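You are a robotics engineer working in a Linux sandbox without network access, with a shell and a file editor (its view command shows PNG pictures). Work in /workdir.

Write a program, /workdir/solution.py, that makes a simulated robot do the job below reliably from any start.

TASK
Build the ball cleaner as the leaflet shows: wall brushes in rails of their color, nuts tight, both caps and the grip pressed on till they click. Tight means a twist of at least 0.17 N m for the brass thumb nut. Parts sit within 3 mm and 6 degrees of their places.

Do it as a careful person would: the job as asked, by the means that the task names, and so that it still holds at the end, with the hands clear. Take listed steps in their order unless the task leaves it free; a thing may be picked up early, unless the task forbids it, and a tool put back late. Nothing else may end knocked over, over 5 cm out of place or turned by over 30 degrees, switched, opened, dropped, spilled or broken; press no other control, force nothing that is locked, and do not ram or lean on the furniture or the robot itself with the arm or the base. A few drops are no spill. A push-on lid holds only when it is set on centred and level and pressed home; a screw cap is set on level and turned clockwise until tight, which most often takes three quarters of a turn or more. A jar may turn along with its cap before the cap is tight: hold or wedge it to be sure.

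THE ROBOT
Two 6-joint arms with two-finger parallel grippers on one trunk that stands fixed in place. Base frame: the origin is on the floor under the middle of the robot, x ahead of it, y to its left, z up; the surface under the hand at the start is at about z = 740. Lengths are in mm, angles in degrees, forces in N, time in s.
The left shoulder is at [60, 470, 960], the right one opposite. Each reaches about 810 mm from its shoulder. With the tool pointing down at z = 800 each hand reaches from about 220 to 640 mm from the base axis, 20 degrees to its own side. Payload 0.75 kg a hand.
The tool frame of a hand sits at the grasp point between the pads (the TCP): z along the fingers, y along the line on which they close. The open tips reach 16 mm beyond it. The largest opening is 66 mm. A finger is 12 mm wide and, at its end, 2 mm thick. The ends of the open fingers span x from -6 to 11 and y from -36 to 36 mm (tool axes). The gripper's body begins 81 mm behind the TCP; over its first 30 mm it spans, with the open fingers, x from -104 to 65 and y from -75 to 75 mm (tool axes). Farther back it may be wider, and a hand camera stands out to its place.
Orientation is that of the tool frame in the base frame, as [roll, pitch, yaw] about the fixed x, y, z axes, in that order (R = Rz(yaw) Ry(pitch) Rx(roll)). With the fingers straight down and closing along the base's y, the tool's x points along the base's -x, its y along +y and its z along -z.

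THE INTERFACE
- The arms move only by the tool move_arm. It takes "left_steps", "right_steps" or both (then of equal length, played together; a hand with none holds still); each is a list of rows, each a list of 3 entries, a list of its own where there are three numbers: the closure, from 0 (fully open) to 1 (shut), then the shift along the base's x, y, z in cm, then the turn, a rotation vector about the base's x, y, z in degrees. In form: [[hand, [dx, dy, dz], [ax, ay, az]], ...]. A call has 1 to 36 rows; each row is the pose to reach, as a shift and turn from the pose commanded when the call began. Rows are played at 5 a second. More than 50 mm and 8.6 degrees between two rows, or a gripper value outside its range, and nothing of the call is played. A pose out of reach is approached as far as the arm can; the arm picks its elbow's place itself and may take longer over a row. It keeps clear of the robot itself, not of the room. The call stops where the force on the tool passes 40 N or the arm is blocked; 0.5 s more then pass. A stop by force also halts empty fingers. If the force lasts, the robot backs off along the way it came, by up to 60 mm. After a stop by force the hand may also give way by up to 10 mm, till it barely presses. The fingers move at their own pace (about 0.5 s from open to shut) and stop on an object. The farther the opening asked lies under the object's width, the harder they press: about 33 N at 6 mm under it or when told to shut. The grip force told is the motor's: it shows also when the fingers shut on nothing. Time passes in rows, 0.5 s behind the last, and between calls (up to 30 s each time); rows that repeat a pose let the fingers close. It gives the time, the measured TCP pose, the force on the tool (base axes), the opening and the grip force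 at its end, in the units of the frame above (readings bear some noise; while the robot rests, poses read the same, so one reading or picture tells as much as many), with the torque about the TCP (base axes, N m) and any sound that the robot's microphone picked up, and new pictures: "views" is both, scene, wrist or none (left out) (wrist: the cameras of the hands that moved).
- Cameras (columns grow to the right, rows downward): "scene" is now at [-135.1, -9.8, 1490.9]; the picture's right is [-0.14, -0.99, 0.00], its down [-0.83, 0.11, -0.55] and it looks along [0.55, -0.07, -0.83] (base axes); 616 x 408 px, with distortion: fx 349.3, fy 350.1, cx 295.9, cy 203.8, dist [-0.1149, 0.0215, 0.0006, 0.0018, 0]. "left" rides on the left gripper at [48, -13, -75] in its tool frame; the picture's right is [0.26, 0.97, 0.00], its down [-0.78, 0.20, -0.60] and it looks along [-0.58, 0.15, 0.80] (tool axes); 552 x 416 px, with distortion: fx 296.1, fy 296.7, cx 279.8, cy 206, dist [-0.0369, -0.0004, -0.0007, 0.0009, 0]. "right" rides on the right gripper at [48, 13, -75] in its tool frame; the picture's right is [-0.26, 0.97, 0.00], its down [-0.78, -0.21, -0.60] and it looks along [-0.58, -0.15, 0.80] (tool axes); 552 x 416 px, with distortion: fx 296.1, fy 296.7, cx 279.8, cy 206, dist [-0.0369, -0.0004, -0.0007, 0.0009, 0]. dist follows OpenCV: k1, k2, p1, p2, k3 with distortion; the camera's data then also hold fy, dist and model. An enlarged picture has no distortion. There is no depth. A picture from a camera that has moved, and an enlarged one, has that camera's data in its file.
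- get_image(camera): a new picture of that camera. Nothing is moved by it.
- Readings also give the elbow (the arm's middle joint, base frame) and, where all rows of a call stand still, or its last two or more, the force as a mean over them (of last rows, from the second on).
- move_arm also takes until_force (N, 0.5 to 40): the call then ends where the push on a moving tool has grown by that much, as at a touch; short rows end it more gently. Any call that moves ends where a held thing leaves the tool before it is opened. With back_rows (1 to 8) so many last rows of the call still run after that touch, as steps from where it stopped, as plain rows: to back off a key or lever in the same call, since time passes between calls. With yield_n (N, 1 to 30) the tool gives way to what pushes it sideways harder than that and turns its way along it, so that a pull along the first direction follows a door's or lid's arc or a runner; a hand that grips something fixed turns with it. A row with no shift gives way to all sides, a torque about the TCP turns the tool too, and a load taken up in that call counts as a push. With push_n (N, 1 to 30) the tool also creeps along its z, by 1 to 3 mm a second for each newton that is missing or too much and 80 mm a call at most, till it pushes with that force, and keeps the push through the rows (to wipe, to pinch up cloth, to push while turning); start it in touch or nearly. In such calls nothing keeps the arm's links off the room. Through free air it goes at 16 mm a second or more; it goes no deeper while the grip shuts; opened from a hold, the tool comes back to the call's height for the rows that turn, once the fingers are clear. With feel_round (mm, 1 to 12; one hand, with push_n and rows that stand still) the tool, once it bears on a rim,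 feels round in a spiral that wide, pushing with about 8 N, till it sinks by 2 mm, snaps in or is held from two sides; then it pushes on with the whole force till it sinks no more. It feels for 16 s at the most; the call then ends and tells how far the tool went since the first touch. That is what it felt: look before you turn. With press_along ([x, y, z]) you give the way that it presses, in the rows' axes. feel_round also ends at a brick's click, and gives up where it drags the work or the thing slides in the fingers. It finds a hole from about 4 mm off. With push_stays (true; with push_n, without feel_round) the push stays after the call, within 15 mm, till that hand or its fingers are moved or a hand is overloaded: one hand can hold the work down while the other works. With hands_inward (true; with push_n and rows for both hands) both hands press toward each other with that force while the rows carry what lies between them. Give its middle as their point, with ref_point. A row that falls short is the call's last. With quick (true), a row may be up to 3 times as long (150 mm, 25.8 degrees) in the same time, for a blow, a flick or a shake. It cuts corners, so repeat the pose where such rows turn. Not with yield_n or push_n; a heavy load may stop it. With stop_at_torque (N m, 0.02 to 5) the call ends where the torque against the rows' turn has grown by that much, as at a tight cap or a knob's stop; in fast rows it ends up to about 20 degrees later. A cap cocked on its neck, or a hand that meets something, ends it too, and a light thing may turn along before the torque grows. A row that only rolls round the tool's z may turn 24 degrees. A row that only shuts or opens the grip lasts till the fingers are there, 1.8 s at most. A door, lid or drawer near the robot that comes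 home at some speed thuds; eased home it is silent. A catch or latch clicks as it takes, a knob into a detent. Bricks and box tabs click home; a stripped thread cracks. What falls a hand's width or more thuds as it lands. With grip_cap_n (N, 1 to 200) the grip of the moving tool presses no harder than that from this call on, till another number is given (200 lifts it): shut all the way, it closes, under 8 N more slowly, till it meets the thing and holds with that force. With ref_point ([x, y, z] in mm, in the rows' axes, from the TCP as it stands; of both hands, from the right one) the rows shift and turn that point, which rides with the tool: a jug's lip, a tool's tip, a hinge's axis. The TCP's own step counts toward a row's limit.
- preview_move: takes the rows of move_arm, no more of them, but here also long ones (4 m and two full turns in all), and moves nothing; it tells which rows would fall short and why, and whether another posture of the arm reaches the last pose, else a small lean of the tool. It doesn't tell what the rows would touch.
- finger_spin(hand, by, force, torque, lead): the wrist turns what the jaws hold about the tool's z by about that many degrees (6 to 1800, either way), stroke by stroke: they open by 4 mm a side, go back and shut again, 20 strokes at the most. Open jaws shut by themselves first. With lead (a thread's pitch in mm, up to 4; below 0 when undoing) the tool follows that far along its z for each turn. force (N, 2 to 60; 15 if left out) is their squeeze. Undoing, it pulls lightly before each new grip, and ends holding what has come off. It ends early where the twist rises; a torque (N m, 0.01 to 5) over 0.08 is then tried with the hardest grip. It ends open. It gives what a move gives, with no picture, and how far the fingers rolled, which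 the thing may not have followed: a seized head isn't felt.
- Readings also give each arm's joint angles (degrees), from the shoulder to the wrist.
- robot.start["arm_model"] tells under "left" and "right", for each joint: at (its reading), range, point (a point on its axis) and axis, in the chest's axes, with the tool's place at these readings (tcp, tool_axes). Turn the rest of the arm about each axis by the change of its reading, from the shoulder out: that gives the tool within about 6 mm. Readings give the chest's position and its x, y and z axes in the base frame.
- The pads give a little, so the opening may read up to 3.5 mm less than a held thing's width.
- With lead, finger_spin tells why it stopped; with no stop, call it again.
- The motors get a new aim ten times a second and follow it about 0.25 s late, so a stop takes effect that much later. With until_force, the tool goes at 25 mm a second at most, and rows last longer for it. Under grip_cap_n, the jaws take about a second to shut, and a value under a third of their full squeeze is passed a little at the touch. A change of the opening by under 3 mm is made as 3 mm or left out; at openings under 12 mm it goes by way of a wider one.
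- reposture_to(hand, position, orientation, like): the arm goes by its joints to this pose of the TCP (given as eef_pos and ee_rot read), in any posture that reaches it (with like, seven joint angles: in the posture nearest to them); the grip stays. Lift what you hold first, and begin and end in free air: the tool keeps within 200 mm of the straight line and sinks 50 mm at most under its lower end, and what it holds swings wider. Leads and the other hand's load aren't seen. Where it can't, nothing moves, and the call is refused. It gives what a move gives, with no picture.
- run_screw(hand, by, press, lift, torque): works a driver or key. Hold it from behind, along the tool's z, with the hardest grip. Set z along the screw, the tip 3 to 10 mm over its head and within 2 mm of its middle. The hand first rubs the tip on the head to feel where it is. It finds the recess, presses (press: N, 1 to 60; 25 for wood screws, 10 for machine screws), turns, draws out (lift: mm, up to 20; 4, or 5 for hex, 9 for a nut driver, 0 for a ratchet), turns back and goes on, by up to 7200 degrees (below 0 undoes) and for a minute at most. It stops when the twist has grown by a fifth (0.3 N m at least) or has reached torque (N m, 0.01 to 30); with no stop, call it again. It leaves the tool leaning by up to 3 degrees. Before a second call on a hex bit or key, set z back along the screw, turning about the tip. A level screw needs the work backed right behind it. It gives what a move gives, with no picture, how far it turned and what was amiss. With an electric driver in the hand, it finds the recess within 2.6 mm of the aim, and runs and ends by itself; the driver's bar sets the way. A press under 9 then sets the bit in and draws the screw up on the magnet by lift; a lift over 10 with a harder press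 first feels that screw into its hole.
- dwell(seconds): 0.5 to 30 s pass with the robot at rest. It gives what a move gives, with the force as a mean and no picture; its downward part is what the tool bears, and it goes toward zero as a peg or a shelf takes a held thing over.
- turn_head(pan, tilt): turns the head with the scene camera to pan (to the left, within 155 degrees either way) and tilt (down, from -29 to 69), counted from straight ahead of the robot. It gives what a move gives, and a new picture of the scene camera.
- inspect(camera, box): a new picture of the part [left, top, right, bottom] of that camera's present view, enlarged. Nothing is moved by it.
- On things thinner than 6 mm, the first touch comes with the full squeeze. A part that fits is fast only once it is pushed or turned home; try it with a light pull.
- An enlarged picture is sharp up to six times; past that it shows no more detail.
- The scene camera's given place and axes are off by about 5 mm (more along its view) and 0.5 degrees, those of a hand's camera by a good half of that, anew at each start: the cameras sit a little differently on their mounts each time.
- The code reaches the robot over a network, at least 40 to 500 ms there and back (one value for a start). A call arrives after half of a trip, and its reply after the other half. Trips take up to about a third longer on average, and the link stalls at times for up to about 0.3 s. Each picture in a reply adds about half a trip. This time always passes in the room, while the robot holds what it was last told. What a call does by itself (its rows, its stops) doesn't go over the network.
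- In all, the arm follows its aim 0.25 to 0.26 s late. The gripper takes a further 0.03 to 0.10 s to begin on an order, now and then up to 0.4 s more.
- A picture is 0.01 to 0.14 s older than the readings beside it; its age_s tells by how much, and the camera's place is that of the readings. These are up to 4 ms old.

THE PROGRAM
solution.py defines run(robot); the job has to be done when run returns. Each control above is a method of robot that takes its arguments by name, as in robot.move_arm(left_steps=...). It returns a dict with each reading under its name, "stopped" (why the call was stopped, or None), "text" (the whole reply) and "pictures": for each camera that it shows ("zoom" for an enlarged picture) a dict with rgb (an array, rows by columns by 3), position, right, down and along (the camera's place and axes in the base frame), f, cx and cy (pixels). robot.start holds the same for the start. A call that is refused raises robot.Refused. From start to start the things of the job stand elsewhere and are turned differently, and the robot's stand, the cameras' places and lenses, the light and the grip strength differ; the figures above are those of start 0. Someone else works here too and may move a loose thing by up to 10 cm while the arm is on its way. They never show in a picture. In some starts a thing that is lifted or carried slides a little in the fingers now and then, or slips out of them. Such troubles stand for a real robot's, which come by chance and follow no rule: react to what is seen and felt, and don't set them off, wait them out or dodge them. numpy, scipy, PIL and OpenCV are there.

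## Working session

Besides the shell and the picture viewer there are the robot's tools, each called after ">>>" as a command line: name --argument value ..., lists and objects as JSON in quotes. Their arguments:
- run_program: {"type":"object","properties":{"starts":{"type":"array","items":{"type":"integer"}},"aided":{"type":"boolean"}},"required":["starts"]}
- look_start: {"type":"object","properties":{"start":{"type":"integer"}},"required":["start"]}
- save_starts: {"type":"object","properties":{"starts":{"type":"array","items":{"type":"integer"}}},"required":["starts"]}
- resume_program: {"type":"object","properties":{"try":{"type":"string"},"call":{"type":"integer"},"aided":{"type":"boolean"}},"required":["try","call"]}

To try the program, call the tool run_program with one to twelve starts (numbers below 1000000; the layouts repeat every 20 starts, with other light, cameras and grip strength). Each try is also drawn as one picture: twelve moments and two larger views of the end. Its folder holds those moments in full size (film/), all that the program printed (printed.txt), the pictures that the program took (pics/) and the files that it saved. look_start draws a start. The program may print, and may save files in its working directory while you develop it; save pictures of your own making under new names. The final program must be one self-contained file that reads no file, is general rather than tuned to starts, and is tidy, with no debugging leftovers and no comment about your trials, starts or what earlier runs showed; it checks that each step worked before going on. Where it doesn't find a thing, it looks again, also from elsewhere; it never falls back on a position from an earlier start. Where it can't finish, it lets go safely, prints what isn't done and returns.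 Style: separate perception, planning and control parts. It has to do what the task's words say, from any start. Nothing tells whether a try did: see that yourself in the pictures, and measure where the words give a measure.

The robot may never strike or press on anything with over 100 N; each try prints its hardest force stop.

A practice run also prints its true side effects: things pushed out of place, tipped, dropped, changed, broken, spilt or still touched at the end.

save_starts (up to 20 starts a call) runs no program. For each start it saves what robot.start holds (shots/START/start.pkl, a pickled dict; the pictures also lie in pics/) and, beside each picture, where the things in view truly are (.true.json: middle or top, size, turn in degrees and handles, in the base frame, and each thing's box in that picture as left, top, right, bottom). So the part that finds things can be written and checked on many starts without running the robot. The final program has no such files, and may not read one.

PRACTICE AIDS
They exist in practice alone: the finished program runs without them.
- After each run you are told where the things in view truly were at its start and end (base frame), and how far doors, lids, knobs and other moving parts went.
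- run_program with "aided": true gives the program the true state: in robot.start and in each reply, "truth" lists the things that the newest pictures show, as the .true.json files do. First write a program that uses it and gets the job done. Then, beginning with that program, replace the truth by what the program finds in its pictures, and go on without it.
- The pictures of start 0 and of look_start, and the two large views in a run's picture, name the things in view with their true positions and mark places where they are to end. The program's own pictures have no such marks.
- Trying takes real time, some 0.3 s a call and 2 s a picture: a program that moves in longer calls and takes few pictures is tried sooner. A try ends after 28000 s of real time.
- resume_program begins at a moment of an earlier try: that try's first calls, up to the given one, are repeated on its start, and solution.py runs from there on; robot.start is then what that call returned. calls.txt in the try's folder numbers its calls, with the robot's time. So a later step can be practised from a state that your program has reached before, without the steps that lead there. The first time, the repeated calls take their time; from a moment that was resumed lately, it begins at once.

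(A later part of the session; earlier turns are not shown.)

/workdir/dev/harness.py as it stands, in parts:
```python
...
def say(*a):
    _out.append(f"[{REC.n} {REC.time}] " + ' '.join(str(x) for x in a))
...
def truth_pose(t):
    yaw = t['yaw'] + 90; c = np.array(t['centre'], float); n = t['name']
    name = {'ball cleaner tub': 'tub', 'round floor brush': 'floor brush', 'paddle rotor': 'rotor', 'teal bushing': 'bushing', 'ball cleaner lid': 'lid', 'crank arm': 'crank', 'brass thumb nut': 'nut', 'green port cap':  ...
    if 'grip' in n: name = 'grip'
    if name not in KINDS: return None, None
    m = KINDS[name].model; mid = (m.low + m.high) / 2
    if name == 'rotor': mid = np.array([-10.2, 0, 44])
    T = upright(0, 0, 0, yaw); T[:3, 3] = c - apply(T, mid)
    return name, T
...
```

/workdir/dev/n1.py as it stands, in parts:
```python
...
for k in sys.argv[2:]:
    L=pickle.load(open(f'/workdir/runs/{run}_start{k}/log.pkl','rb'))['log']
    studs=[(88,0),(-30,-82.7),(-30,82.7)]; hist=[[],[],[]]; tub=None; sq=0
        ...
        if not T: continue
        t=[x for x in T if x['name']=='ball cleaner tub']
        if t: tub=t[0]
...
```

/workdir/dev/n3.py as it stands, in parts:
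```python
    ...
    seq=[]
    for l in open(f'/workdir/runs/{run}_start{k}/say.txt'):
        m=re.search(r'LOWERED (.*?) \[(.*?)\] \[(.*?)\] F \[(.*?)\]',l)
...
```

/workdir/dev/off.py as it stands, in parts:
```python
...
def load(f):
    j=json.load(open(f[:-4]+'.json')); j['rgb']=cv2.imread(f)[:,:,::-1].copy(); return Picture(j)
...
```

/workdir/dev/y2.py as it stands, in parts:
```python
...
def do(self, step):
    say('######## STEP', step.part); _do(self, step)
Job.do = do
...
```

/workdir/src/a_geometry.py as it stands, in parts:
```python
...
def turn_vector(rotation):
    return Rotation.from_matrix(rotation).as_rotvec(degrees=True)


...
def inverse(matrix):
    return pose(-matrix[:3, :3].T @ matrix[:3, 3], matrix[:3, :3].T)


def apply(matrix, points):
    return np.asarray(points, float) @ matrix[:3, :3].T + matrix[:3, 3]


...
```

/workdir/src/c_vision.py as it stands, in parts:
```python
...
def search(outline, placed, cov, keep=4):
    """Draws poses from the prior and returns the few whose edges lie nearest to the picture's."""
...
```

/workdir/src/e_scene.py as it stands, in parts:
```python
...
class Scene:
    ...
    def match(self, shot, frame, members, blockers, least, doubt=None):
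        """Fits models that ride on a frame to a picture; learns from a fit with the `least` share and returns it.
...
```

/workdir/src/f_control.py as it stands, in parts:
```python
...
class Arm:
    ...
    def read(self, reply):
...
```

```bash
cd /workdir && cat > dev/n4.py <<'EOF'
# crank/grip belief against truth, after each fit from the grip step on
import sys,pickle,re,numpy as np
exec(open('/workdir/src/a_geometry.py').read())
run=sys.argv[1]
for k in sys.argv[2:]:
    D=pickle.load(open(f'/workdir/runs/{run}_start{k}/log.pkl','rb')); L=D['log']
    S=open(f'/workdir/runs/{run}_start{k}/say.txt').read().splitlines()
    ev={}
    for l in S:
        m=re.match(r'\[(\d+) [\d.]+\] +(#+ STEP (grip|shaft cap|crank)|STEERED \w+|RELEASED \w+)',l)
        if m: ev[int(m[1])]=ev.get(int(m[1]),'')+' '+m[2].replace('######## ','')
    n0=min(n for n,e in ev.items() if 'RELEASED crank' in e)
    tub=None; last={}; print('==',k)
    byn={}
    for f in D['fits']: byn.setdefault(f['n'],[]).append(f)
    tt={}
    for l in L:
        for x in l['reply'].get('truth') or []: tt[x['name']]=x
        for f in byn.get(l['n'],[]): last[f['name']]=f
        if l['n']>=n0 and any(f['name']=='crank' for f in byn.get(l['n'],[])):
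            T=inverse(last['tub']['world']); c=T@last['crank']['world']; g=T@last['grip']['world']
            gp=apply(g,(0,0,15)); tub=tt['ball cleaner tub']; ty=tt['crank arm']['yaw']-tub['yaw']
            a=np.radians(tub['yaw']+90); R=np.array([[np.cos(a),-np.sin(a)],[np.sin(a),np.cos(a)]])
            tg=R.T@(np.array(tt['red crank grip']['centre'][:2])-tub['centre'][:2])+(2,0)
            rv=turn_vector(c[:3,:3]); f=last['crank']
            print(l['n'],f['cam'][:5],f'sh {f["share"]:.2f}','crank',c[:3,3].round(0),rv.round(0),f'| by grip {np.degrees(np.arctan2(gp[0],-gp[1])):5.1f} {gp.round(0)}' if np.hypot(*gp[:2])<90 else '',f'| true {ty:.0f} t{tt["crank arm"]["tilt"]}',tg.round(0) if np.hypot(*tg)<90 else '',tt['red crank grip']['centre'][2]-740-20+15,ev.get(l['n'],''))
EOF
python3 dev/n4.py 021 0 2 4 6 8 10
```

```text
== 0Traceback (most recent call last):
  File "/workdir/dev/n4.py", line 24, in <module>
    tg=R.T@(np.array(tt['red crank grip']['centre'][:2])-tub['centre'][:2])+(2,0)
                     ~~^^^^^^^^^^^^^^^^^^
KeyError: 'red crank grip'
```

```bash
cd /workdir && sed -i "s/    tt={}/    tt={'red crank grip':dict(centre=[0,0,0])}/" dev/n4.py && python3 dev/n4.py 021 0 2 4 6 8 10
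```

```text
== 0
559 right sh 0.64 crank [  0.  -2. 107.] [ 4.  0. -1.]  | true 0 t6  -745  RELEASED crank STEP grip
569 right sh 0.65 crank [  0.  -1. 107.] [ 4.  0. -1.] | by grip   0.9 [  1. -69. 186.] | true 0 t6  -745 
571 right sh 0.74 crank [  0.  -1. 108.] [ 5.  0. -1.] | by grip  -0.4 [ -0. -68. 159.] | true 0 t6  -745 
579 right sh 0.71 crank [  0.  -1. 107.] [ 5.  1. -1.] | by grip  -0.5 [ -1. -67. 130.] | true 0 t6  -745  RELEASED grip
581 right sh 0.45 crank [  0.  -1. 107.] [ 5.  1. -1.] | by grip  -0.4 [ -0. -67. 129.] | true 0 t6  -745 
583 right sh 0.49 crank [  0.  -1. 107.] [ 5.  1. -1.] | by grip  -0.5 [ -1. -67. 129.] | true 0 t6  -745 
594 right sh 0.54 crank [  1.  -0. 109.] [7. 1. 1.] | by grip   1.7 [  2. -66. 126.] | true 2 t9  -745  STEERED True STEP shaft cap
605 right sh 0.58 crank [  1.  -1. 109.] [7. 1. 1.] | by grip   2.0 [  2. -66. 126.] | true 2 t9  -745 
607 right sh 0.76 crank [  1.  -1. 110.] [7. 1. 1.] | by grip   2.0 [  2. -67. 126.] | true 2 t9  -745 
613 right sh 0.74 crank [  1.  -0. 109.] [9. 5. 2.] | by grip   2.4 [  3. -66. 127.] | true 2 t7  -745  RELEASED shaft
615 right sh 0.70 crank [  1.  -1. 108.] [8. 4. 2.] | by grip   3.2 [  4. -67. 124.] | true 2 t7  -745 
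619 right sh 0.67 crank [  1.  -1. 108.] [8. 4. 2.] | by grip   3.2 [  4. -67. 123.] | true 2 t7  -745 
627 scene sh 0.86 crank [  0.  -2. 109.] [6. 0. 3.] | by grip   4.2 [  5. -67. 125.] | true 2 t4  -745 
629 right sh 0.69 crank [  0.  -2. 109.] [ 5. -1.  2.] | by grip   1.6 [  2. -66. 129.] | true 2 t4  -745 
631 right sh 0.75 crank [  1.  -1. 109.] [ 5. -5.  2.] | by grip   1.5 [  2. -66. 129.] | true 2 t4  -745 
638 right sh 0.80 crank [ -2.  -1. 108.] [5. 4. 1.] | by grip  -1.1 [ -1. -66. 130.] | true 0 t4  -745  STEERED False
== 2
554 right sh 0.61 crank [ -1.  -1. 105.] [ 4. -0.  1.]  | true 0 t6  -745  RELEASED crank STEP grip
564 right sh 0.72 crank [ -2.   1. 106.] [ 7. -1.  3.] | by grip   1.0 [  1. -71. 183.] | true 0 t6  -745 
566 right sh 0.73 crank [ -1.   1. 106.] [ 7. -0.  2.] | by grip   1.2 [  1. -66. 155.] | true 0 t6  -745 
577 right sh 0.75 crank [ -0.   0. 106.] [7. 0. 2.] | by grip   1.7 [  2. -67. 127.] | true 1 t7  -745  RELEASED grip
579 right sh 0.82 crank [  0.   2. 105.] [ 8. -4.  2.] | by grip   1.6 [  2. -66. 127.] | true 1 t7  -745 
582 right sh 0.73 crank [ -1.   2. 106.] [7. 5. 3.] | by grip   1.9 [  2. -66. 127.] | true 1 t7  -745 
595 right sh 0.71 crank [  1.   2. 107.] [9. 2. 2.] | by grip   2.7 [  3. -67. 125.] | true 1 t9  -745  STEERED True STEP shaft cap
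605 right sh 0.63 crank [  1.  -1. 108.] [8. 3. 2.] | by grip   2.7 [  3. -67. 126.] | true 1 t9  -745 
607 right sh 0.82 crank [ -0.  -1. 110.] [8. 3. 2.] | by grip   3.1 [  4. -67. 126.] | true 1 t9  -745 
613 right sh 0.73 crank [  0.  -2. 109.] [9. 7. 3.] | by grip   2.0 [  2. -67. 127.] | true 1 t8  -745  RELEASED shaft
615 right sh 0.72 crank [  1.  -2. 108.] [10.  5.  3.] | by grip   4.4 [  5. -68. 122.] | true 1 t8  -745 
618 right sh 0.67 crank [  1.  -2. 109.] [10.  6.  3.] | by grip   3.4 [  4. -67. 125.] | true 1 t8  -745 
626 scene sh 0.87 crank [  0.  -2. 109.] [6. 1. 3.] | by grip   4.3 [  5. -67. 126.] | true 1 t4  -745 
628 right sh 0.67 crank [ -0.  -2. 109.] [7. 3. 3.] | by grip   2.6 [  3. -66. 129.] | true 1 t4  -745 
632 right sh 0.73 crank [  1.  -0. 107.] [11. -5.  3.] | by grip   2.5 [  3. -66. 129.] | true 1 t4  -745 
640 right sh 0.81 crank [ -0.   1. 107.] [7. 2. 0.] | by grip  -1.0 [ -1. -66. 126.] | true -1 t7  -745  STEERED False
642 right sh 0.69 crank [  0.   0. 107.] [ 7.  0. -1.] | by grip  -2.0 [ -2. -66. 129.] | true -1 t7  -745 
646 right sh 0.70 crank [  0.   0. 106.] [ 7.  0. -1.] | by grip  -2.0 [ -2. -66. 129.] | true -1 t7  -745 
== 4
574 right sh 0.57 crank [ -1.  -1. 106.] [ 4. -1.  1.]  | true 1 t6  -745  RELEASED crank STEP grip
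584 right sh 0.62 crank [  0.  -1. 107.] [5. 0. 1.] | by grip  -0.2 [ -0. -68. 180.] | true 1 t6  -745 
586 right sh 0.73 crank [  3.   1. 107.] [ 11. -11.   2.] | by grip   1.6 [  2. -67. 160.] | true 1 t6  -745 
597 right sh 0.60 crank [  2.   1. 106.] [ 10. -19.   2.] | by grip   1.7 [  2. -66. 127.] | true 3 t8  -745  RELEASED grip
599 right sh 0.48 crank [  2.   0. 107.] [  7. -19.   1.] | by grip  -2.3 [ -3. -66. 127.] | true 3 t8  -745 
600 scene sh 0.85 crank [  2.  -2. 108.] [ 8. -5.  3.] | by grip  -2.1 [ -2. -65. 133.] | true 3 t8  -745 
603 right sh 0.59 crank [  2.  -1. 109.] [ 9. -9.  2.] | by grip   1.8 [  2. -67. 130.] | true 3 t8  -745 
616 right sh 0.60 crank [  0.   0. 109.] [ 9. -9.  2.] | by grip   0.3 [  0. -66. 126.] | true 2 t8  -745  STEERED True STEP shaft cap
628 right sh 0.66 crank [  1.  -0. 108.] [ 9. -9.  2.] | by grip   0.5 [  1. -66. 127.] | true 2 t8  -745 
630 right sh 0.60 crank [  1.  -1. 109.] [ 8. -0.  1.] | by grip   0.8 [  1. -66. 126.] | true 2 t8  -745 
640 right sh 0.66 crank [  1.  -1. 109.] [ 8. -3.  2.] | by grip   0.9 [  1. -66. 128.] | true 2 t8  -745 
646 right sh 0.60 crank [  1.  -1. 108.] [ 7. -3.  2.] | by grip   1.7 [  2. -66. 128.] | true 3 t8  -745  RELEASED shaft
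648 right sh 0.69 crank [  2.   0. 108.] [11. -6.  2.] | by grip   1.5 [  2. -66. 128.] | true 3 t8  -745 
650 right sh 0.64 crank [  2.   0. 108.] [12. -7.  2.] | by grip   1.4 [  2. -66. 123.] | true 3 t8  -745 
658 scene sh 0.88 crank [  1.  -1. 107.] [ 8. -2.  5.] | by grip   4.5 [  5. -66. 127.] | true 3 t4  -745 
660 right sh 0.76 crank [  1.   0. 107.] [10. -4.  3.] | by grip   3.1 [  4. -66. 130.] | true 3 t4  -745 
663 right sh 0.72 crank [  1.   0. 107.] [ 8. -6.  3.] | by grip   2.9 [  3. -65. 128.] | true 3 t4  -745 
670 right sh 0.68 crank [  0.   1. 106.] [ 7. -6.  1.] | by grip  -0.7 [ -1. -66. 129.] | true -1 t3  -745  STEERED False
== 6
548 right sh 0.65 crank [ -1.  -1. 106.] [ 5. -0.  1.]  | true 0 t5  -745  RELEASED crank STEP grip
560 right sh 0.64 crank [  1.   0. 107.] [ 7. -4.  1.] | by grip   0.9 [  1. -70. 183.] | true 0 t5  -745 
562 right sh 0.74 crank [  0.  -0. 107.] [5. 3. 0.] | by grip   0.4 [  1. -68. 157.] | true 0 t5  -745 
569 right sh 0.81 crank [ -1.   1. 106.] [6. 6. 3.] | by grip   2.6 [  3. -66. 128.] | true 3 t6  -745  RELEASED grip
571 right sh 0.67 crank [ -0.   2. 105.] [7. 4. 3.] | by grip   3.4 [  4. -65. 128.] | true 3 t6  -745 
574 right sh 0.65 crank [  1.   2. 105.] [ 8. -2.  3.] | by grip   4.0 [  5. -66. 128.] | true 3 t6  -745 
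587 right sh 0.76 crank [  2.   2. 102.] [ 6. -9.  3.] | by grip   0.3 [  0. -66. 127.] | true 2 t8  -745  STEERED True
589 right sh 0.69 crank [  3.   2. 101.] [ 8. -9.  3.] | by grip   1.5 [  2. -65. 126.] | true 2 t8  -745 
591 right sh 0.53 crank [  3.   3. 101.] [ 7. -8.  2.] | by grip   1.5 [  2. -65. 127.] | true 2 t8  -745 
599 right sh 0.67 crank [  3.   3. 101.] [ 6. -8. -0.] | by grip  -1.5 [ -2. -66. 127.] | true 0 t8  -745  STEERED False STEP shaft cap
609 right sh 0.61 crank [  3.   2. 101.] [ 5. -9. -1.] | by grip  -1.8 [ -2. -66. 129.] | true 0 t8  -745 
611 right sh 0.52 crank [  4.   2. 102.] [  5. -10.  -1.] | by grip  -2.3 [ -3. -66. 129.] | true 0 t8  -745 
616 right sh 0.59 crank [  6.   2. 102.] [  4. -14.  -1.] | by grip  -1.1 [ -1. -66. 129.] | true 1 t8  -745  RELEASED shaft
618 right sh 0.61 crank [  3.   1. 102.] [  5. -10.  -0.] | by grip  -1.6 [ -2. -66. 129.] | true 1 t8  -745 
620 right sh 0.60 crank [  3.   1. 102.] [  5. -10.  -0.] | by grip  -1.5 [ -2. -66. 129.] | true 1 t8  -745 
627 scene sh 0.77 crank [  3.  -2. 104.] [ 9. -2.  4.] | by grip   1.0 [  1. -66. 130.] | true 1 t3  -745 
== 8
545 right sh 0.65 crank [ -1.  -1. 106.] [ 4. -1.  0.]  | true -1 t6  -745  RELEASED crank STEP grip
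557 right sh 0.73 crank [ -0.  -1. 107.] [ 5. -0. -0.] | by grip  -1.0 [ -1. -71. 180.] | true -1 t6  -745 
559 right sh 0.73 crank [ -0.  -1. 107.] [ 5.  0. -0.] | by grip  -1.0 [ -1. -68. 158.] | true -1 t6  -745 
567 right sh 0.85 crank [ -0.  -0. 107.] [7. 4. 1.] | by grip  -0.3 [ -0. -67. 129.] | true 0 t6  -745  RELEASED grip
569 right sh 0.70 crank [  0.   0. 107.] [6. 1. 0.] | by grip   0.6 [  1. -67. 128.] | true 0 t6  -745 
571 right sh 0.62 crank [  0.   0. 107.] [ 6.  1. -0.] | by grip   0.2 [  0. -67. 128.] | true 0 t6  -745 
582 right sh 0.78 crank [  0.   2. 107.] [ 9.  5. -0.] | by grip  -0.4 [ -0. -67. 127.] | true -1 t8  -745  STEERED True STEP shaft cap
592 right sh 0.69 crank [  1.   0. 108.] [ 6.  2. -1.] | by grip  -0.3 [ -0. -66. 129.] | true -1 t8  -745 
594 right sh 0.88 crank [  1.  -0. 108.] [ 7.  6. -0.] | by grip  -0.4 [ -0. -66. 128.] | true -1 t8  -745 
600 right sh 0.82 crank [  1.  -0. 108.] [ 5.  4. -1.] | by grip  -0.8 [ -1. -66. 128.] | true -1 t7  -745  RELEASED shaft
602 right sh 0.69 crank [  1.  -0. 107.] [ 5.  4. -1.] | by grip  -0.1 [ -0. -66. 128.] | true -1 t7  -745 
604 right sh 0.71 crank [  1.   0. 107.] [ 5.  5. -1.] | by grip  -0.1 [ -0. -66. 128.] | true -1 t7  -745 
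611 scene sh 0.84 crank [  1.  -1. 108.] [5. 1. 0.] | by grip   0.8 [  1. -65. 128.] | true -1 t4  -745 
== 10
580 right sh 0.65 crank [ -0.  -1. 105.] [3. 1. 2.]  | true 2 t6  -745  RELEASED crank STEP grip
590 right sh 0.72 crank [ -0.  -0. 106.] [4. 1. 2.] | by grip   3.6 [  4. -68. 182.] | true 2 t6  -745 
592 right sh 0.78 crank [  0.  -0. 106.] [4. 1. 2.] | by grip   3.5 [  4. -66. 159.] | true 2 t6  -745 
600 right sh 0.86 crank [ -0.   0. 106.] [6. 5. 2.] | by grip   1.6 [  2. -66. 129.] | true 1 t6  -745  RELEASED grip
602 right sh 0.63 crank [  0.   1. 106.] [5. 2. 2.] | by grip   1.8 [  2. -65. 129.] | true 1 t6  -745 
605 right sh 0.56 crank [  1.   1. 106.] [5. 2. 1.] | by grip   1.9 [  2. -65. 129.] | true 1 t6  -745 
616 right sh 0.75 crank [ -1.   3. 108.] [7. 5. 1.] | by grip   0.6 [  1. -66. 127.] | true 1 t9  -745  STEERED True STEP shaft cap
629 right sh 0.73 crank [ -1.  -0. 109.] [7. 3. 1.] | by grip   0.6 [  1. -66. 128.] | true 1 t9  -745 
631 right sh 0.65 crank [ -1.  -0. 109.] [7. 3. 1.] | by grip   0.8 [  1. -66. 127.] | true 1 t9  -745 
637 right sh 0.74 crank [ -0.  -1. 109.] [12.  6.  2.] | by grip   0.9 [  1. -65. 127.] | true 1 t6  -745  RELEASED shaft
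639 right sh 0.73 crank [ -1.  -1. 108.] [11.  6.  2.] | by grip   2.5 [  3. -66. 123.] | true 1 t6  -745 
641 right sh 0.70 crank [ -0.  -0. 108.] [10.  6.  2.] | by grip   2.5 [  3. -66. 123.] | true 1 t6  -745 
649 scene sh 0.86 crank [ -0.  -1. 109.] [5. 1. 2.] | by grip   3.9 [  4. -66. 125.] | true 1 t3  -745 
```

```bash
cd /workdir && cat > dev/n5.py <<'EOF'
# final true state of each part in the tub's frame
import sys,re
run=sys.argv[1]
for k in sys.argv[2:]:
    S=open(f'/workdir/runs/{run}_start{k}/say.txt').read().splitlines()
    i=max(j for j,l in enumerate(S) if 'TRUTH tub' in l)
    out=[]
    for l in S[i+1:]:
        m=re.search(r"TRUTH ([a-z ]+) \[([^\]]*)\] (\S+) \{'tilt': (\d+)",l)
        if m: out.append(f"{''.join(w[0] for w in m[1].split())}({','.join(f'{float(v):.0f}' for v in m[2].split())} y{float(m[3]):.0f} t{m[4]})")
    print(k,' '.join(out))
EOF
python3 dev/n5.py 021 0 1 2 3 4 5 6 8 9 10; python3 - <<'EOF'
import pickle
L=pickle.load(open('/workdir/runs/021_start2/log.pkl','rb'))['log']
for x in L[-1]['reply']['truth']: print({k:v for k,v in x.items() if k not in('box','camera')})
EOF
```

```text
0 fb(-1,-1,16 y-59 t0) rwb(44,-44,16 y-45 t1) rwb(-46,44,16 y135 t1) bwb(44,45,16 y45 t1) bwb(-45,-44,16 y-135 t1) r(0,-1,40 y1 t2) sr(0,-0,78 y0 t0) b(-0,-1,84 y3 t2) l(-0,-0,82 y0 t0) c(-1,-2,107 y0 t4) n(87,0,88 y-48 t0) n(-30,-83,88 y51 t0) n(-31,83,88 y-11 t0) pc(-46,-0,92 y21 t0) sc(-0,-2,120 y40 t2)
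1 fb(0,0,16 y-39 t0) rwb(44,-45,16 y-45 t0) rwb(-44,45,16 y135 t1) bwb(44,44,16 y45 t1) bwb(-45,-44,16 y-135 t1) r(0,-0,40 y1 t1) sr(1,-0,78 y0 t0) b(0,0,84 y-37 t1) l(-0,-0,82 y0 t0) c(-0,-2,108 y0 t3) n(88,-1,88 y31 t0) n(-31,-83,88 y-50 t0) n(-30,82,88 y6 t0) pc(-46,1,92 y20 t0) sc(-0,-2,120 y42 t1)
2 fb(-1,0,16 y-57 t0) rwb(43,-44,16 y-45 t1) rwb(-45,44,16 y135 t1) bwb(44,44,16 y45 t1) bwb(-45,-44,16 y-135 t1) r(0,-1,40 y-2 t2) sr(0,0,78 y0 t0) b(-0,-1,84 y-169 t2) l(0,0,82 y-1 t0) c(0,-3,107 y-2 t4) n(87,-0,88 y-71 t0) n(-31,-82,88 y22 t0) n(-30,83,88 y-11 t0) pc(-46,1,94 y17 t0) sc(1,-3,120 y43 t2)
3 fb(0,0,16 y-58 t0) r(0,-1,40 y-1 t2) sr(0,-1,78 y0 t0) b(-0,-1,84 y179 t1) l(1,-0,82 y0 t0) c(-0,-2,108 y-1 t3) n(88,1,88 y-71 t0) n(-30,-83,88 y-62 t0) n(-31,83,88 y-74 t0) pc(-45,-0,92 y14 t0) sc(-0,-2,120 y25 t2) g(-1,-65,117 y21 t3)
4 fb(-0,-1,16 y-58 t0) rwb(45,-44,16 y-45 t1) rwb(-45,44,16 y135 t1) bwb(44,44,16 y45 t1) bwb(-44,-44,16 y-135 t1) r(-0,-1,40 y0 t1) sr(1,-0,78 y0 t0) b(-0,-1,84 y-33 t1) l(0,1,82 y0 t0) c(-0,-2,108 y-1 t3) n(88,0,88 y-71 t0) n(-29,-83,88 y11 t0) n(-31,82,88 y-88 t0) pc(-46,0,92 y20 t0) sc(1,-2,120 y38 t1)
5 fb(0,0,16 y-38 t0) rwb(45,-44,16 y-45 t1) rwb(-44,44,16 y135 t1) bwb(45,44,16 y45 t1) bwb(-44,-44,16 y-135 t0) r(1,-0,40 y1 t2) sr(1,-0,78 y0 t0) b(1,0,84 y-33 t1) l(1,1,82 y0 t0) c(1,-2,108 y1 t4) n(88,-0,88 y-48 t0) n(-30,-83,88 y51 t0) n(-30,82,88 y96 t0) pc(-45,1,92 y21 t0) sc(2,-2,120 y40 t2)
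6 fb(-1,-1,16 y-59 t0) rwb(43,-45,16 y-45 t1) rwb(-46,44,16 y135 t1) bwb(44,44,16 y45 t0) bwb(-45,-44,16 y-135 t1) r(-1,-0,40 y1 t1) sr(0,-1,78 y0 t0) b(-0,-1,84 y-18 t1) l(0,0,82 y0 t0) c(-1,-2,108 y1 t3) n(88,0,88 y35 t0) n(-31,-83,88 y-50 t0) n(-30,83,88 y-12 t0) pc(-46,1,92 y20 t0) sc(-0,-2,120 y36 t1)
8 fb(0,0,16 y-59 t0) rwb(44,-44,16 y-45 t1) rwb(-44,45,16 y135 t1) bwb(44,44,16 y45 t1) bwb(-44,-44,16 y-135 t1) r(1,-0,40 y-1 t2) sr(1,0,78 y0 t0) b(1,0,84 y-38 t2) l(1,0,82 y0 t0) c(1,-2,107 y-1 t4) n(88,0,88 y-70 t0) n(-30,-82,88 y30 t0) n(-30,83,88 y30 t0) pc(-45,1,92 y20 t0) sc(1,-2,120 y40 t2)
9 fb(-1,0,16 y-57 t0) rwb(43,-45,16 y-45 t1) rwb(-44,44,16 y135 t1) bwb(44,45,16 y45 t1) bwb(-46,-43,16 y-135 t1) r(0,-1,40 y1 t2) sr(0,0,78 y0 t0) b(0,0,84 y-37 t1) l(0,0,82 y0 t0) c(0,-1,108 y1 t4) n(88,0,88 y-59 t0) n(-32,-82,88 y-47 t0) n(-30,84,88 y100 t0) pc(-46,1,92 y21 t0) sc(-0,-2,120 y39 t2)
10 fb(0,0,16 y-59 t0) rwb(45,-44,16 y-45 t1) rwb(-44,44,16 y135 t1) bwb(44,44,16 y45 t1) bwb(-44,-44,16 y-135 t1) r(0,-0,40 y2 t1) sr(0,-0,78 y0 t0) b(0,0,84 y-16 t1) l(1,1,82 y0 t0) c(0,-1,108 y1 t3) n(88,-0,88 y52 t0) n(-30,-83,88 y46 t0) n(-30,83,88 y104 t0) pc(-45,1,92 y1 t0) sc(-0,-1,120 y42 t1)
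{'name': 'ball cleaner tub', 'centre': [291.0, -40.0, 791.0], 'size': [190.0, 194.0, 103.0], 'yaw': -85.0, 'tilt': 0, 'foot_top_z': [740.0, 843.0]}
{'name': 'round floor brush', 'centre': [288.0, -40.0, 768.0], 'size': [94.0, 94.0, 24.0], 'yaw': -142.0, 'tilt': 0, 'foot_top_z': [756.0, 780.0]}
{'name': 'red wall brush', 'centre': [332.0, -77.0, 786.0], 'size': [40.0, 16.0, 60.0], 'yaw': -130.0, 'tilt': 1, 'foot_top_z': [756.0, 816.0]}
{'name': 'red wall brush', 'centre': [244.0, -3.0, 786.0], 'size': [40.0, 16.0, 60.0], 'yaw': 50.0, 'tilt': 1, 'foot_top_z': [756.0, 816.0]}
{'name': 'blue wall brush', 'centre': [326.0, 4.0, 786.0], 'size': [40.0, 16.0, 60.0], 'yaw': -40.0, 'tilt': 1, 'foot_top_z': [756.0, 816.0]}
{'name': 'blue wall brush', 'centre': [251.0, -84.0, 786.0], 'size': [40.0, 16.0, 60.0], 'yaw': 140.0, 'tilt': 1, 'foot_top_z': [756.0, 816.0]}
{'name': 'paddle rotor', 'centre': [279.0, -42.0, 824.0], 'size': [78.0, 68.0, 88.0], 'yaw': -87.0, 'tilt': 2, 'foot_top_z': [779.0, 870.0]}
{'name': 'seal ring', 'centre': [299.0, -39.0, 820.0], 'size': [188.0, 178.0, 5.0], 'yaw': -85.0, 'tilt': 0, 'foot_top_z': [818.0, 823.0]}
{'name': 'teal bushing', 'centre': [289.0, -41.0, 833.0], 'size': [30.0, 30.0, 19.0], 'yaw': 106.0, 'tilt': 2, 'foot_top_z': [823.0, 843.0]}
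{'name': 'ball cleaner lid', 'centre': [299.0, -39.0, 831.0], 'size': [188.0, 178.0, 17.0], 'yaw': -86.0, 'tilt': 0, 'foot_top_z': [823.0, 840.0]}
{'name': 'crank arm', 'centre': [291.0, -73.0, 864.0], 'size': [83.0, 24.0, 36.0], 'yaw': -87.0, 'tilt': 4, 'foot_top_z': [843.0, 885.0]}
{'name': 'brass thumb nut', 'centre': [376.0, -33.0, 837.0], 'size': [25.0, 25.0, 17.0], 'yaw': -156.0, 'tilt': 0, 'foot_top_z': [829.0, 846.0]}
{'name': 'brass thumb nut', 'centre': [265.0, -125.0, 837.0], 'size': [25.0, 25.0, 17.0], 'yaw': -63.0, 'tilt': 0, 'foot_top_z': [829.0, 846.0]}
{'name': 'brass thumb nut', 'centre': [252.0, 40.0, 837.0], 'size': [25.0, 25.0, 17.0], 'yaw': -96.0, 'tilt': 0, 'foot_top_z': [829.0, 846.0]}
{'name': 'green port cap', 'centre': [243.0, -43.0, 840.0], 'size': [58.0, 58.0, 13.0], 'yaw': -68.0, 'tilt': 0, 'foot_top_z': [833.0, 846.0]}
{'name': 'black shaft cap', 'centre': [290.0, -43.0, 868.0], 'size': [21.0, 21.0, 16.0], 'yaw': -42.0, 'tilt': 2, 'foot_top_z': [860.0, 877.0]}
```

```bash
cd /workdir && cat > dev/n6.py <<'EOF'
# things that moved while no hand was near
import sys,glob,pickle,numpy as np
for d in sorted(sum((glob.glob(f'/workdir/runs/{r}_start*') for r in sys.argv[1:]),[])):
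    try: L=pickle.load(open(d+'/log.pkl','rb'))['log']
    except Exception: continue
    last={}; near={}
    for l in L:
        r=l['reply']
        tcps=[np.array(r[s+'_eef_pos']) for s in('left','right') if s+'_eef_pos' in r]
        for n,(p,_) in last.items():
            for t in tcps: near[n]=min(near.get(n,1e9),np.linalg.norm(t-p))
        T=r.get('truth') or []
        for x in T:
            n=x['name']
            if 'wall' in n or 'nut' in n: continue
            p=np.array(x['centre'])
            if n in last and np.linalg.norm(p-last[n][0])>6 and (near.get(n,1e9)>(60 if 'board' not in n and 'tub' not in n else 0)):
                if last[n][0][0]>400 and not ('tub' in n and near[n]<100): print(d[-11:],l['n'],n,last[n][0],'->',p,'since',last[n][1],'near',round(near.get(n,1e9)))
            last[n]=(p,l['n']); near[n]=1e9
EOF
python3 dev/n6.py 020 021 017 | head -40; grep -h "MISHAP\|HALT" runs/02[01]_start*/say.txt | sed 's/^\[[0-9]* [0-9.]*\] //' | sort | uniq -c
```

```text
/017_start0 14 ball cleaner tub [515.  11. 791.] -> [355. -15. 791.] since 13 near 246
/017_start0 44 seal ring [615. 361. 764.] -> [611. 361. 782.] since 43 near 83
/017_start0 47 seal ring [611. 361. 783.] -> [299. -37. 877.] since 46 near 475
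/017_start0 67 ball cleaner lid [ 615. -342.  770.] -> [ 614. -342.  793.] since 66 near 66
/017_start0 70 ball cleaner lid [ 614. -342.  793.] -> [295. -34. 885.] since 69 near 483
/017_start0 176 crank arm [ 467. -274.  767.] -> [ 467. -266.  767.] since 175 near 132
/017_start0 176 green port cap [ 475. -168.  755.] -> [ 476. -160.  755.] since 175 near 142
/017_start0 176 black shaft cap [ 532. -218.  757.] -> [ 533. -211.  757.] since 175 near 177
/017_start1 12 ball cleaner tub [493.  20. 791.] -> [349.  -9. 792.] since 11 near 232
/017_start1 41 seal ring [615. 361. 763.] -> [609. 362. 782.] since 40 near 82
/017_start1 44 seal ring [609. 362. 783.] -> [301. -32. 878.] since 43 near 469
/017_start1 64 ball cleaner lid [ 615. -342.  769.] -> [ 613. -342.  792.] since 63 near 69
/017_start1 67 ball cleaner lid [ 613. -342.  792.] -> [297. -35. 882.] since 66 near 493
/017_start1 170 crank arm [ 463. -275.  767.] -> [ 471. -285.  767.] since 169 near 165
/017_start1 170 green port cap [ 471. -168.  755.] -> [ 478. -179.  755.] since 169 near 117
/017_start1 170 black shaft cap [ 529. -218.  757.] -> [ 536. -228.  757.] since 169 near 165
/017_start1 171 crank arm [ 471. -285.  767.] -> [ 476. -297.  767.] since 170 near 156
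/017_start1 171 green port cap [ 478. -179.  755.] -> [ 479. -191.  755.] since 170 near 134
/017_start1 171 black shaft cap [ 536. -228.  757.] -> [ 539. -238.  757.] since 170 near 184
/017_start1 172 crank arm [ 476. -297.  767.] -> [ 479. -305.  767.] since 171 near 162
/017_start1 172 green port cap [ 479. -191.  755.] -> [ 480. -198.  755.] since 171 near 140
/017_start1 172 black shaft cap [ 539. -238.  757.] -> [ 541. -245.  757.] since 171 near 192
017_start10 12 ball cleaner tub [543.   1. 791.] -> [350. -18. 791.] since 11 near 273
017_start10 46 round floor brush [595. 347. 785.] -> [564. 236. 773.] since 45 near 239
017_start10 65 round floor brush [564. 236. 799.] -> [285. -42. 842.] since 64 near 403
017_start10 87 seal ring [607. 347. 764.] -> [603. 347. 785.] since 86 near 84
017_start10 90 seal ring [603. 347. 785.] -> [593. 291. 766.] since 89 near 139
017_start10 108 seal ring [596. 294. 766.] -> [596. 294. 792.] since 107 near 90
017_start10 111 seal ring [596. 294. 793.] -> [298. -39. 876.] since 110 near 473
017_start10 133 ball cleaner lid [ 615. -342.  769.] -> [ 613. -343.  793.] since 132 near 69
017_start10 136 ball cleaner lid [ 613. -342.  794.] -> [ 590. -283.  769.] since 135 near 218
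017_start10 152 ball cleaner lid [ 590. -283.  770.] -> [ 589. -283.  794.] since 151 near 68
017_start10 155 ball cleaner lid [ 589. -283.  794.] -> [296. -38. 883.] since 154 near 432
017_start10 179 green port cap [ 470. -169.  779.] -> [ 470. -169.  755.] since 178 near 119
017_start10 197 green port cap [ 468. -170.  781.] -> [242. -40. 880.] since 196 near 281
017_start10 225 teal bushing [467. 394. 788.] -> [508. 228. 758.] since 224 near 217
017_start10 242 teal bushing [510. 228. 784.] -> [285. -39. 912.] since 241 near 384
017_start11 13 ball cleaner tub [531.  -4. 791.] -> [325. -42. 791.] since 12 near 284
017_start11 13 crank arm [ 465. -274.  767.] -> [ 463. -285.  767.] since 12 near 314
017_start11 13 green port cap [ 472. -168.  755.] -> [ 467. -178.  755.] since 12 near 258
      1 HALT no hand can bring the crank to its place
      1 HALT no hand can reach the grip
      4 MISHAP the crank does not go in
      2 MISHAP the crank slipped out of the fingers
      1 MISHAP the floor brush slipped out of the fingers
     24 MISHAP the nut does not get tight
      2 MISHAP the nut does not go in
      1 MISHAP the port cap does not go in
      1 MISHAP the seal ring slipped out of the fingersTraceback (most recent call last):
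  File "/workdir/dev/n6.py", line 18, in <module>
    if last[n][0][0]>400 and not ('tub' in n and near[n]<100): print(d[-11:],l['n'],n,last[n][0],'->',p,'since',last[n][1],'near',round(near.get(n,1e9)))
                                                               ~~~~~^^^^^^^^^^^^^^^^^^^^^^^^^^^^^^^^^^^^^^^^^^^^^^^^^^^^^^^^^^^^^^^^^^^^^^^^^^^^^^^^^^^^^
BrokenPipeError: [Errno 32] Broken pipe
```

```bash
cd /workdir && awk '/STEP rotor/{f=1} /STEP seal/{f=0} f' runs/021_start4/say.txt | grep -vE "move [lr] by" | cut -c1-150 | head -50;  awk '/STEP port cap/{f=1} /STEP bushing/{f=0} f' runs/021_start3/say.txt | grep -E "LOWERED|fit .* (port|lid)|APPROACH|in hand|MISHAP|TRUTH|before" | cut -c1-130 | sed 's/^\[[0-9]* [0-9.]*\] *//'
```

```text
[157 271.9] ######## STEP rotor
[157 271.9] ===== APPROACH rotor left [ 0.  0. 60.] yaw -100 lean 0 tilt 0 w 12 at [475. 286. 748.]
[159 276.9]   fit left board+ share 0.64 n 403 twist [ 1.4 -0.2 -1.8  0.2 -0.2  0.3] 0.1s 
[159 276.9]   fit left rotor share 0.67 n 294 twist [ 0.4 -0.   0.2  0.1  0.2 -0.3] 0.1s 
[161 279.1]   fit left board+ share 0.68 n 281 twist [ 0.3  0.  -0.5  0.1 -0.2 -0. ] 0.1s 
[161 279.1]   fit left rotor share 0.68 n 291 twist [-0.2  0.1  0.4  0.1  0.1 -0. ] 0.1s 
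[162 279.1]   REALIGN 0
[164 283.5] grip left 0 -> 10.6 33.0 [-1.1  0.9  3.7]
[166 285.1]   fit left rotor share 0.71 n 207 twist [ 0.3 -0.   0.5 -0.  -0.3  0.4] 0.1s 
[166 285.1]   in hand [ 0.4  0.1  1.3 -0.1 -0.3  0.3]
[166 285.1]   SET DOWN rotor [340. 280. 739.] tilt 0
[168 288.8]   fit left rotor share 0.71 n 206 twist [ 0.   0.1  0.1  0.1 -0.  -0.2] 0.1s 
[169 291.0]   before lower [-0.2 -0.7  5.3 -0.1  0.2 -0.2] aside [0 0]
[171 293.7]   LOWERED rotor [ 0.4 -0.8 -0.3] [-0.1 -0.  -0.1] F [-2.6  1.3 14.1]
[172 295.2] grip left 20 -> 20.7 0.1 [-0.3 -0.3  2.2]
[174 297.2]   fit left rotor share 0.73 n 303 twist [ 0.1 -0.4 -1.2 -0.2 -0.4 -0.2] 0.1s 
[174 297.2]   RELEASED rotor [ 0.  -0.1 -0.8 -0.2 -0.4 -0.2]
[174 297.2] ===== APPROACH rotor left [ 0.  0. 60.] yaw -40 lean 0 tilt 0 w 12 at [340. 280. 739.]
[176 300.9]   fit left rotor share 0.74 n 288 twist [ 0.7 -0.4  0.3  0.2  0.2  0. ] 0.1s 
[179 304.3]   fit left rotor share 0.74 n 296 twist [ 0.4 -0.1 -0.2  0.1  0.   0.1] 0.1s 
[180 304.3]   REALIGN 0
[183 309.9] grip left 0 -> 10.6 32.8 [-2.1  1.   1.3]
[185 311.4]   fit left rotor share 0.69 n 202 twist [-0.7 -0.6  0.6 -0.4  0.9 -0. ] 0.1s 
[185 311.4]   in hand [-1.3  0.  -1.5 -0.3  1.  -0.3]
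[187 316.3]   fit left tub+ share 0.69 n 315 twist [-0.7 -0.6  0.3  0.1 -0.   0.3] 0.1s 
[187 316.3]   fit left rotor share 0.67 n 202 twist [-0.2  0.1  0.5  0.  -0.1  0.2] 0.1s 
[189 318.6]   fit left tub+ share 0.70 n 272 twist [-0.2  0.  -0.1  0.1  0.1 -0. ] 0.1s 
[189 318.6]   fit left rotor share 0.71 n 202 twist [-0.   0.   0.   0.1  0.   0. ] 0.1s 
[190 320.4]   before lower [ 2.2 -0.2 18.4  0.3  0.   0.2] aside [0. 0.]
[194 325.8]   LOWERED rotor [ 0.5 -1.1 -1.2] [-0.2 -0.1  0.1] F [0.3 1.4 3.2]
[195 327.2] grip left 20 -> 19.6 0.1 [-4.6 10.3  0.2]
[197 329.2]   fit left tub+ share 0.73 n 335 twist [-0.1  0.1 -0.2  0.1  0.1  0.1] 0.1s 
[197 329.2]   fit left rotor share 0.75 n 263 twist [ 0.3 -0.5 -1.   0.   0.4  0.3] 0.1s 
[197 329.2]   RELEASED rotor [ 0.2 -0.5 -1.   0.   0.4  0.3]
[197 329.2]    TRUTH rotor [ 0.  -0.3 40. ] 0.0 {'tilt': 0, 'foot_top_z': [780.0, 868.0]}
===== APPROACH port cap right [0. 0. 9.] yaw -140 lean 0 tilt 0 w 58 at [ 468. -164.  750.]
fit right port cap share 0.84 n 97 twist [-0.   0.   0.3 -0.2  0.1 -0. ] 0.0s 
fit right port cap share 0.87 n 103 twist [-0.   0.   0.2 -0.1 -0.1 -0. ] 0.0s 
fit right port cap share 0.82 n 93 twist [ 0.  -0.2  0.6 -0.4 -0.  -0. ] 0.1s 
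in hand [-0.7 -0.7  2.4 -0.4 -0.   0.2]
fit right lid share 0.71 n 154 twist [ 0.1 -0.2 -0.3  0.3 -0.1  0.1] 0.1s 
fit right port cap share 0.78 n 94 twist [ 0.1 -0.   0.1 -0.1 -0.1 -0. ] 0.0s 
fit right lid share 0.77 n 114 twist [-0.   0.2 -0.  -0.2 -0.1 -3.6] 0.1s 
fit right port cap share 0.81 n 92 twist [-0.   0.   0.   0.   0.1  0. ] 0.0s 
before lower [-0.8  2.  10.2  0.   0.  -0. ] aside [0. 0.]
LOWERED port cap [ 1.1 -0.4  7.5] [-0.2  0.3 -0.1] F [-0.2 -2.2  7.3]
before lower [-1.7 -2.1 12.8 -0.7  0.6 -0.2] aside [-0.6  0.2]
LOWERED port cap [-0.5  1.   7.7] [-0.3  0.2 -0.2] F [-2.1 -2.4 13.6]
before lower [ 0.6 -0.4 11.5 -0.  -0.1  0.2] aside [-0.4 -0.1]
LOWERED port cap [-0.7  0.7  7.9] [-0.  -0.1  0.1] F [ 1.3 -0.5  8. ]
fit right lid share 0.76 n 128 twist [ 0.  -0.  -0.2  0.1  0.  -0.3] 0.1s 
fit right port cap share 0.81 n 93 twist [ 0.   0.1  0.   0.3 -0.3  0. ] 0.0s 
before lower [-0.4 -0.7 10.9 -0.1  0.   0.1] aside [ 0.6 -0.3]
LOWERED port cap [0.4 0.2 7.8] [-0.2  0.2 -0. ] F [0.2 1.3 9.2]
before lower [ 1.6 -0.   9.4  0.2 -0.2 -0.1] aside [-0.8  0.3]
LOWERED port cap [-0.7  1.5  8. ] [-0.3  0.4 -0.1] F [ 0.5  0.7 12.3]
before lower [ 1.4 -0.9 11.8 -0.3  0.   0.1] aside [-0.1 -1.5]
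LOWERED port cap [-1.   1.2  8.2] [-0.4  0.1  0.1] F [-0.4  1.9  6. ]
fit right lid share 0.74 n 126 twist [0.  0.  0.1 0.  0.1 0.2] 0.1s 
fit right port cap share 0.80 n 94 twist [ 0.1  0.1  0.   0.5 -0.6  0. ] 0.1s 
before lower [-1.1 -0.4 11.5 -0.3  0.2 -0. ] aside [0.7 0.3]
LOWERED port cap [1.9 1.1 7.6] [-0.3  0.5  0. ] F [0.1 1.3 6.1]
before lower [ 1.  -0.2  9.7  0.   0.1  0.1] aside [-1.4 -0.9]
LOWERED port cap [-0.4  0.4  7.8] [-0.2  0.3  0. ] F [1.  2.7 7.9]
before lower [-0.   3.3 10.4 -0.1  0.1 -0. ] aside [ 0.9 -1.5]
LOWERED port cap [ 1.8 -1.7  6.4] [ 0.   0.2 -0.1] F [-2.8 -8.5  5.1]
fit right lid share 0.76 n 116 twist [-0.1  0.1 -0.1  0.1 -0.  -0.3] 0.1s 
fit right port cap share 0.76 n 97 twist [ 0.6  0.5  0.2  3.3 -4.6  0.3] 0.1s 
before lower [-1.7 -1.8  9.7 -0.2  0.1 -0.2] aside [-0.7  0.8]
LOWERED port cap [1.2 2.2 7.7] [-0.2  0.8  0.1] F [ 1.6  2.4 12. ]
before lower [ 1.8  0.5 11.3 -0.2  0.3  0.2] aside [-1.1 -2.1]
LOWERED port cap [-1.7 -0.2  8.1] [-0.4  0.2  0.2] F [-1.6 -1.6  7.8]
before lower [-1.5  0.9 11.1  0.1 -0.1 -0.1] aside [ 1.3 -0.2]
LOWERED port cap [2.3 0.1 3.7] [0.1 0.3 0. ] F [-0.9 -4.2 10. ]
fit right lid share 0.69 n 114 twist [-0.  -0.1 -0.   0.  -0.2 -0. ] 0.1s 
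fit right port cap share 0.77 n 83 twist [ 1.1  0.9  0.5  5.9 -8.2  0.3] 0.1s 
before lower [ 0.8  2.7  4.8  6.3 -8.2  0.5] aside [0. 0.]
LOWERED port cap [ 2.8 -0.1  4. ] [-0.4  0.6 -0.2] F [1.5 2.2 4.6]
before lower [-0.9  1.5  6.3 -0.1 -0.1 -0.3] aside [0. 0.]
LOWERED port cap [2.5 0.8 4.8] [-0.4  0.3 -0.2] F [ 1.1 -2.7  8.5]
before lower [-1.2 -3.4 11.  -0.4  0.5  0.3] aside [0.1 1.2]
LOWERED port cap [3.6 4.2 7. ] [-0.6  0.9  0.1] F [ 1.  -0.6  8.4]
fit right lid share 0.60 n 120 twist [-0.3  0.1 -0.  -0.   0.1 -0.3] 0.1s 
fit right port cap share 0.71 n 68 twist [  1.4   1.3   0.9   7.9 -11.2   1.3] 0.1s 
before lower [ 3.1 -0.4 10.  -0.1 -0.2  0.3] aside [-2.4 -1.8]
LOWERED port cap [-2.1  1.1  9.4] [-0.6  0.6  0.1] F [-2.2 -3.6 11.8]
before lower [ 0.6  1.7  9.4  0.1 -0.5 -0.1] aside [ 1.6 -1.3]
LOWERED port cap [3.2 2.1 7.9] [-0.7  0.7  0.1] F [-1.7 -1.2  8.1]
before lower [ 0.  -2.   9.9 -0.   0.1 -0.4] aside [-2.   1.1]
LOWERED port cap [0.1 3.1 9.3] [-0.3  0.7 -0.4] F [-2.7 -2.5 10.4]
MISHAP the port cap does not go in
fit right lid share 0.58 n 184 twist [ 0.  -0.1 -0.1  0.3  0.2 -0.1] 0.1s 
fit right port cap share 0.73 n 67 twist [ 0.3  0.4  0.6  1.8 -1.8  1.3] 0.0s 
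fit right lid share 0.63 n 116 twist [ 0.1  2.2 -0.1 -1.2  0.1  2.5] 0.1s 
fit right port cap share 0.71 n 67 twist [ 0.1 -0.1 -0.2 -0.  -0.3  0.4] 0.0s 
before lower [ 1.1  1.2  8.4  0.1 -0.1 -0.2] aside [0. 0.]
LOWERED port cap [0.8 1.7 1.3] [-0.5  0.5  0.3] F [ 0.4 -1.2  6.2]
fit right port cap share 0.76 n 86 twist [ 0.2 -0.  -0.3  0.1 -0.   0. ] 0.1s 
TRUTH rotor [-0.9 -0.4 40. ] 0.0 {'tilt': 0, 'foot_top_z': [780.0, 868.0]}
TRUTH port cap [-45.4  -0.2  93.5] 14.0 {'tilt': 0, 'foot_top_z': [833.0, 846.0]}
===== APPROACH port cap right [ 0.  0. 20.] yaw -140 lean 0 tilt 1 w 0 at [250. -46. 833.]
fit right port cap share 0.83 n 80 twist [ 0.2  0.7  0.5 -0.3  0.1  0.1] 0.0s 
fit right port cap share 0.83 n 73 twist [-0.   0.3  0.1 -0.1  0.1  0. ] 0.0s 
```

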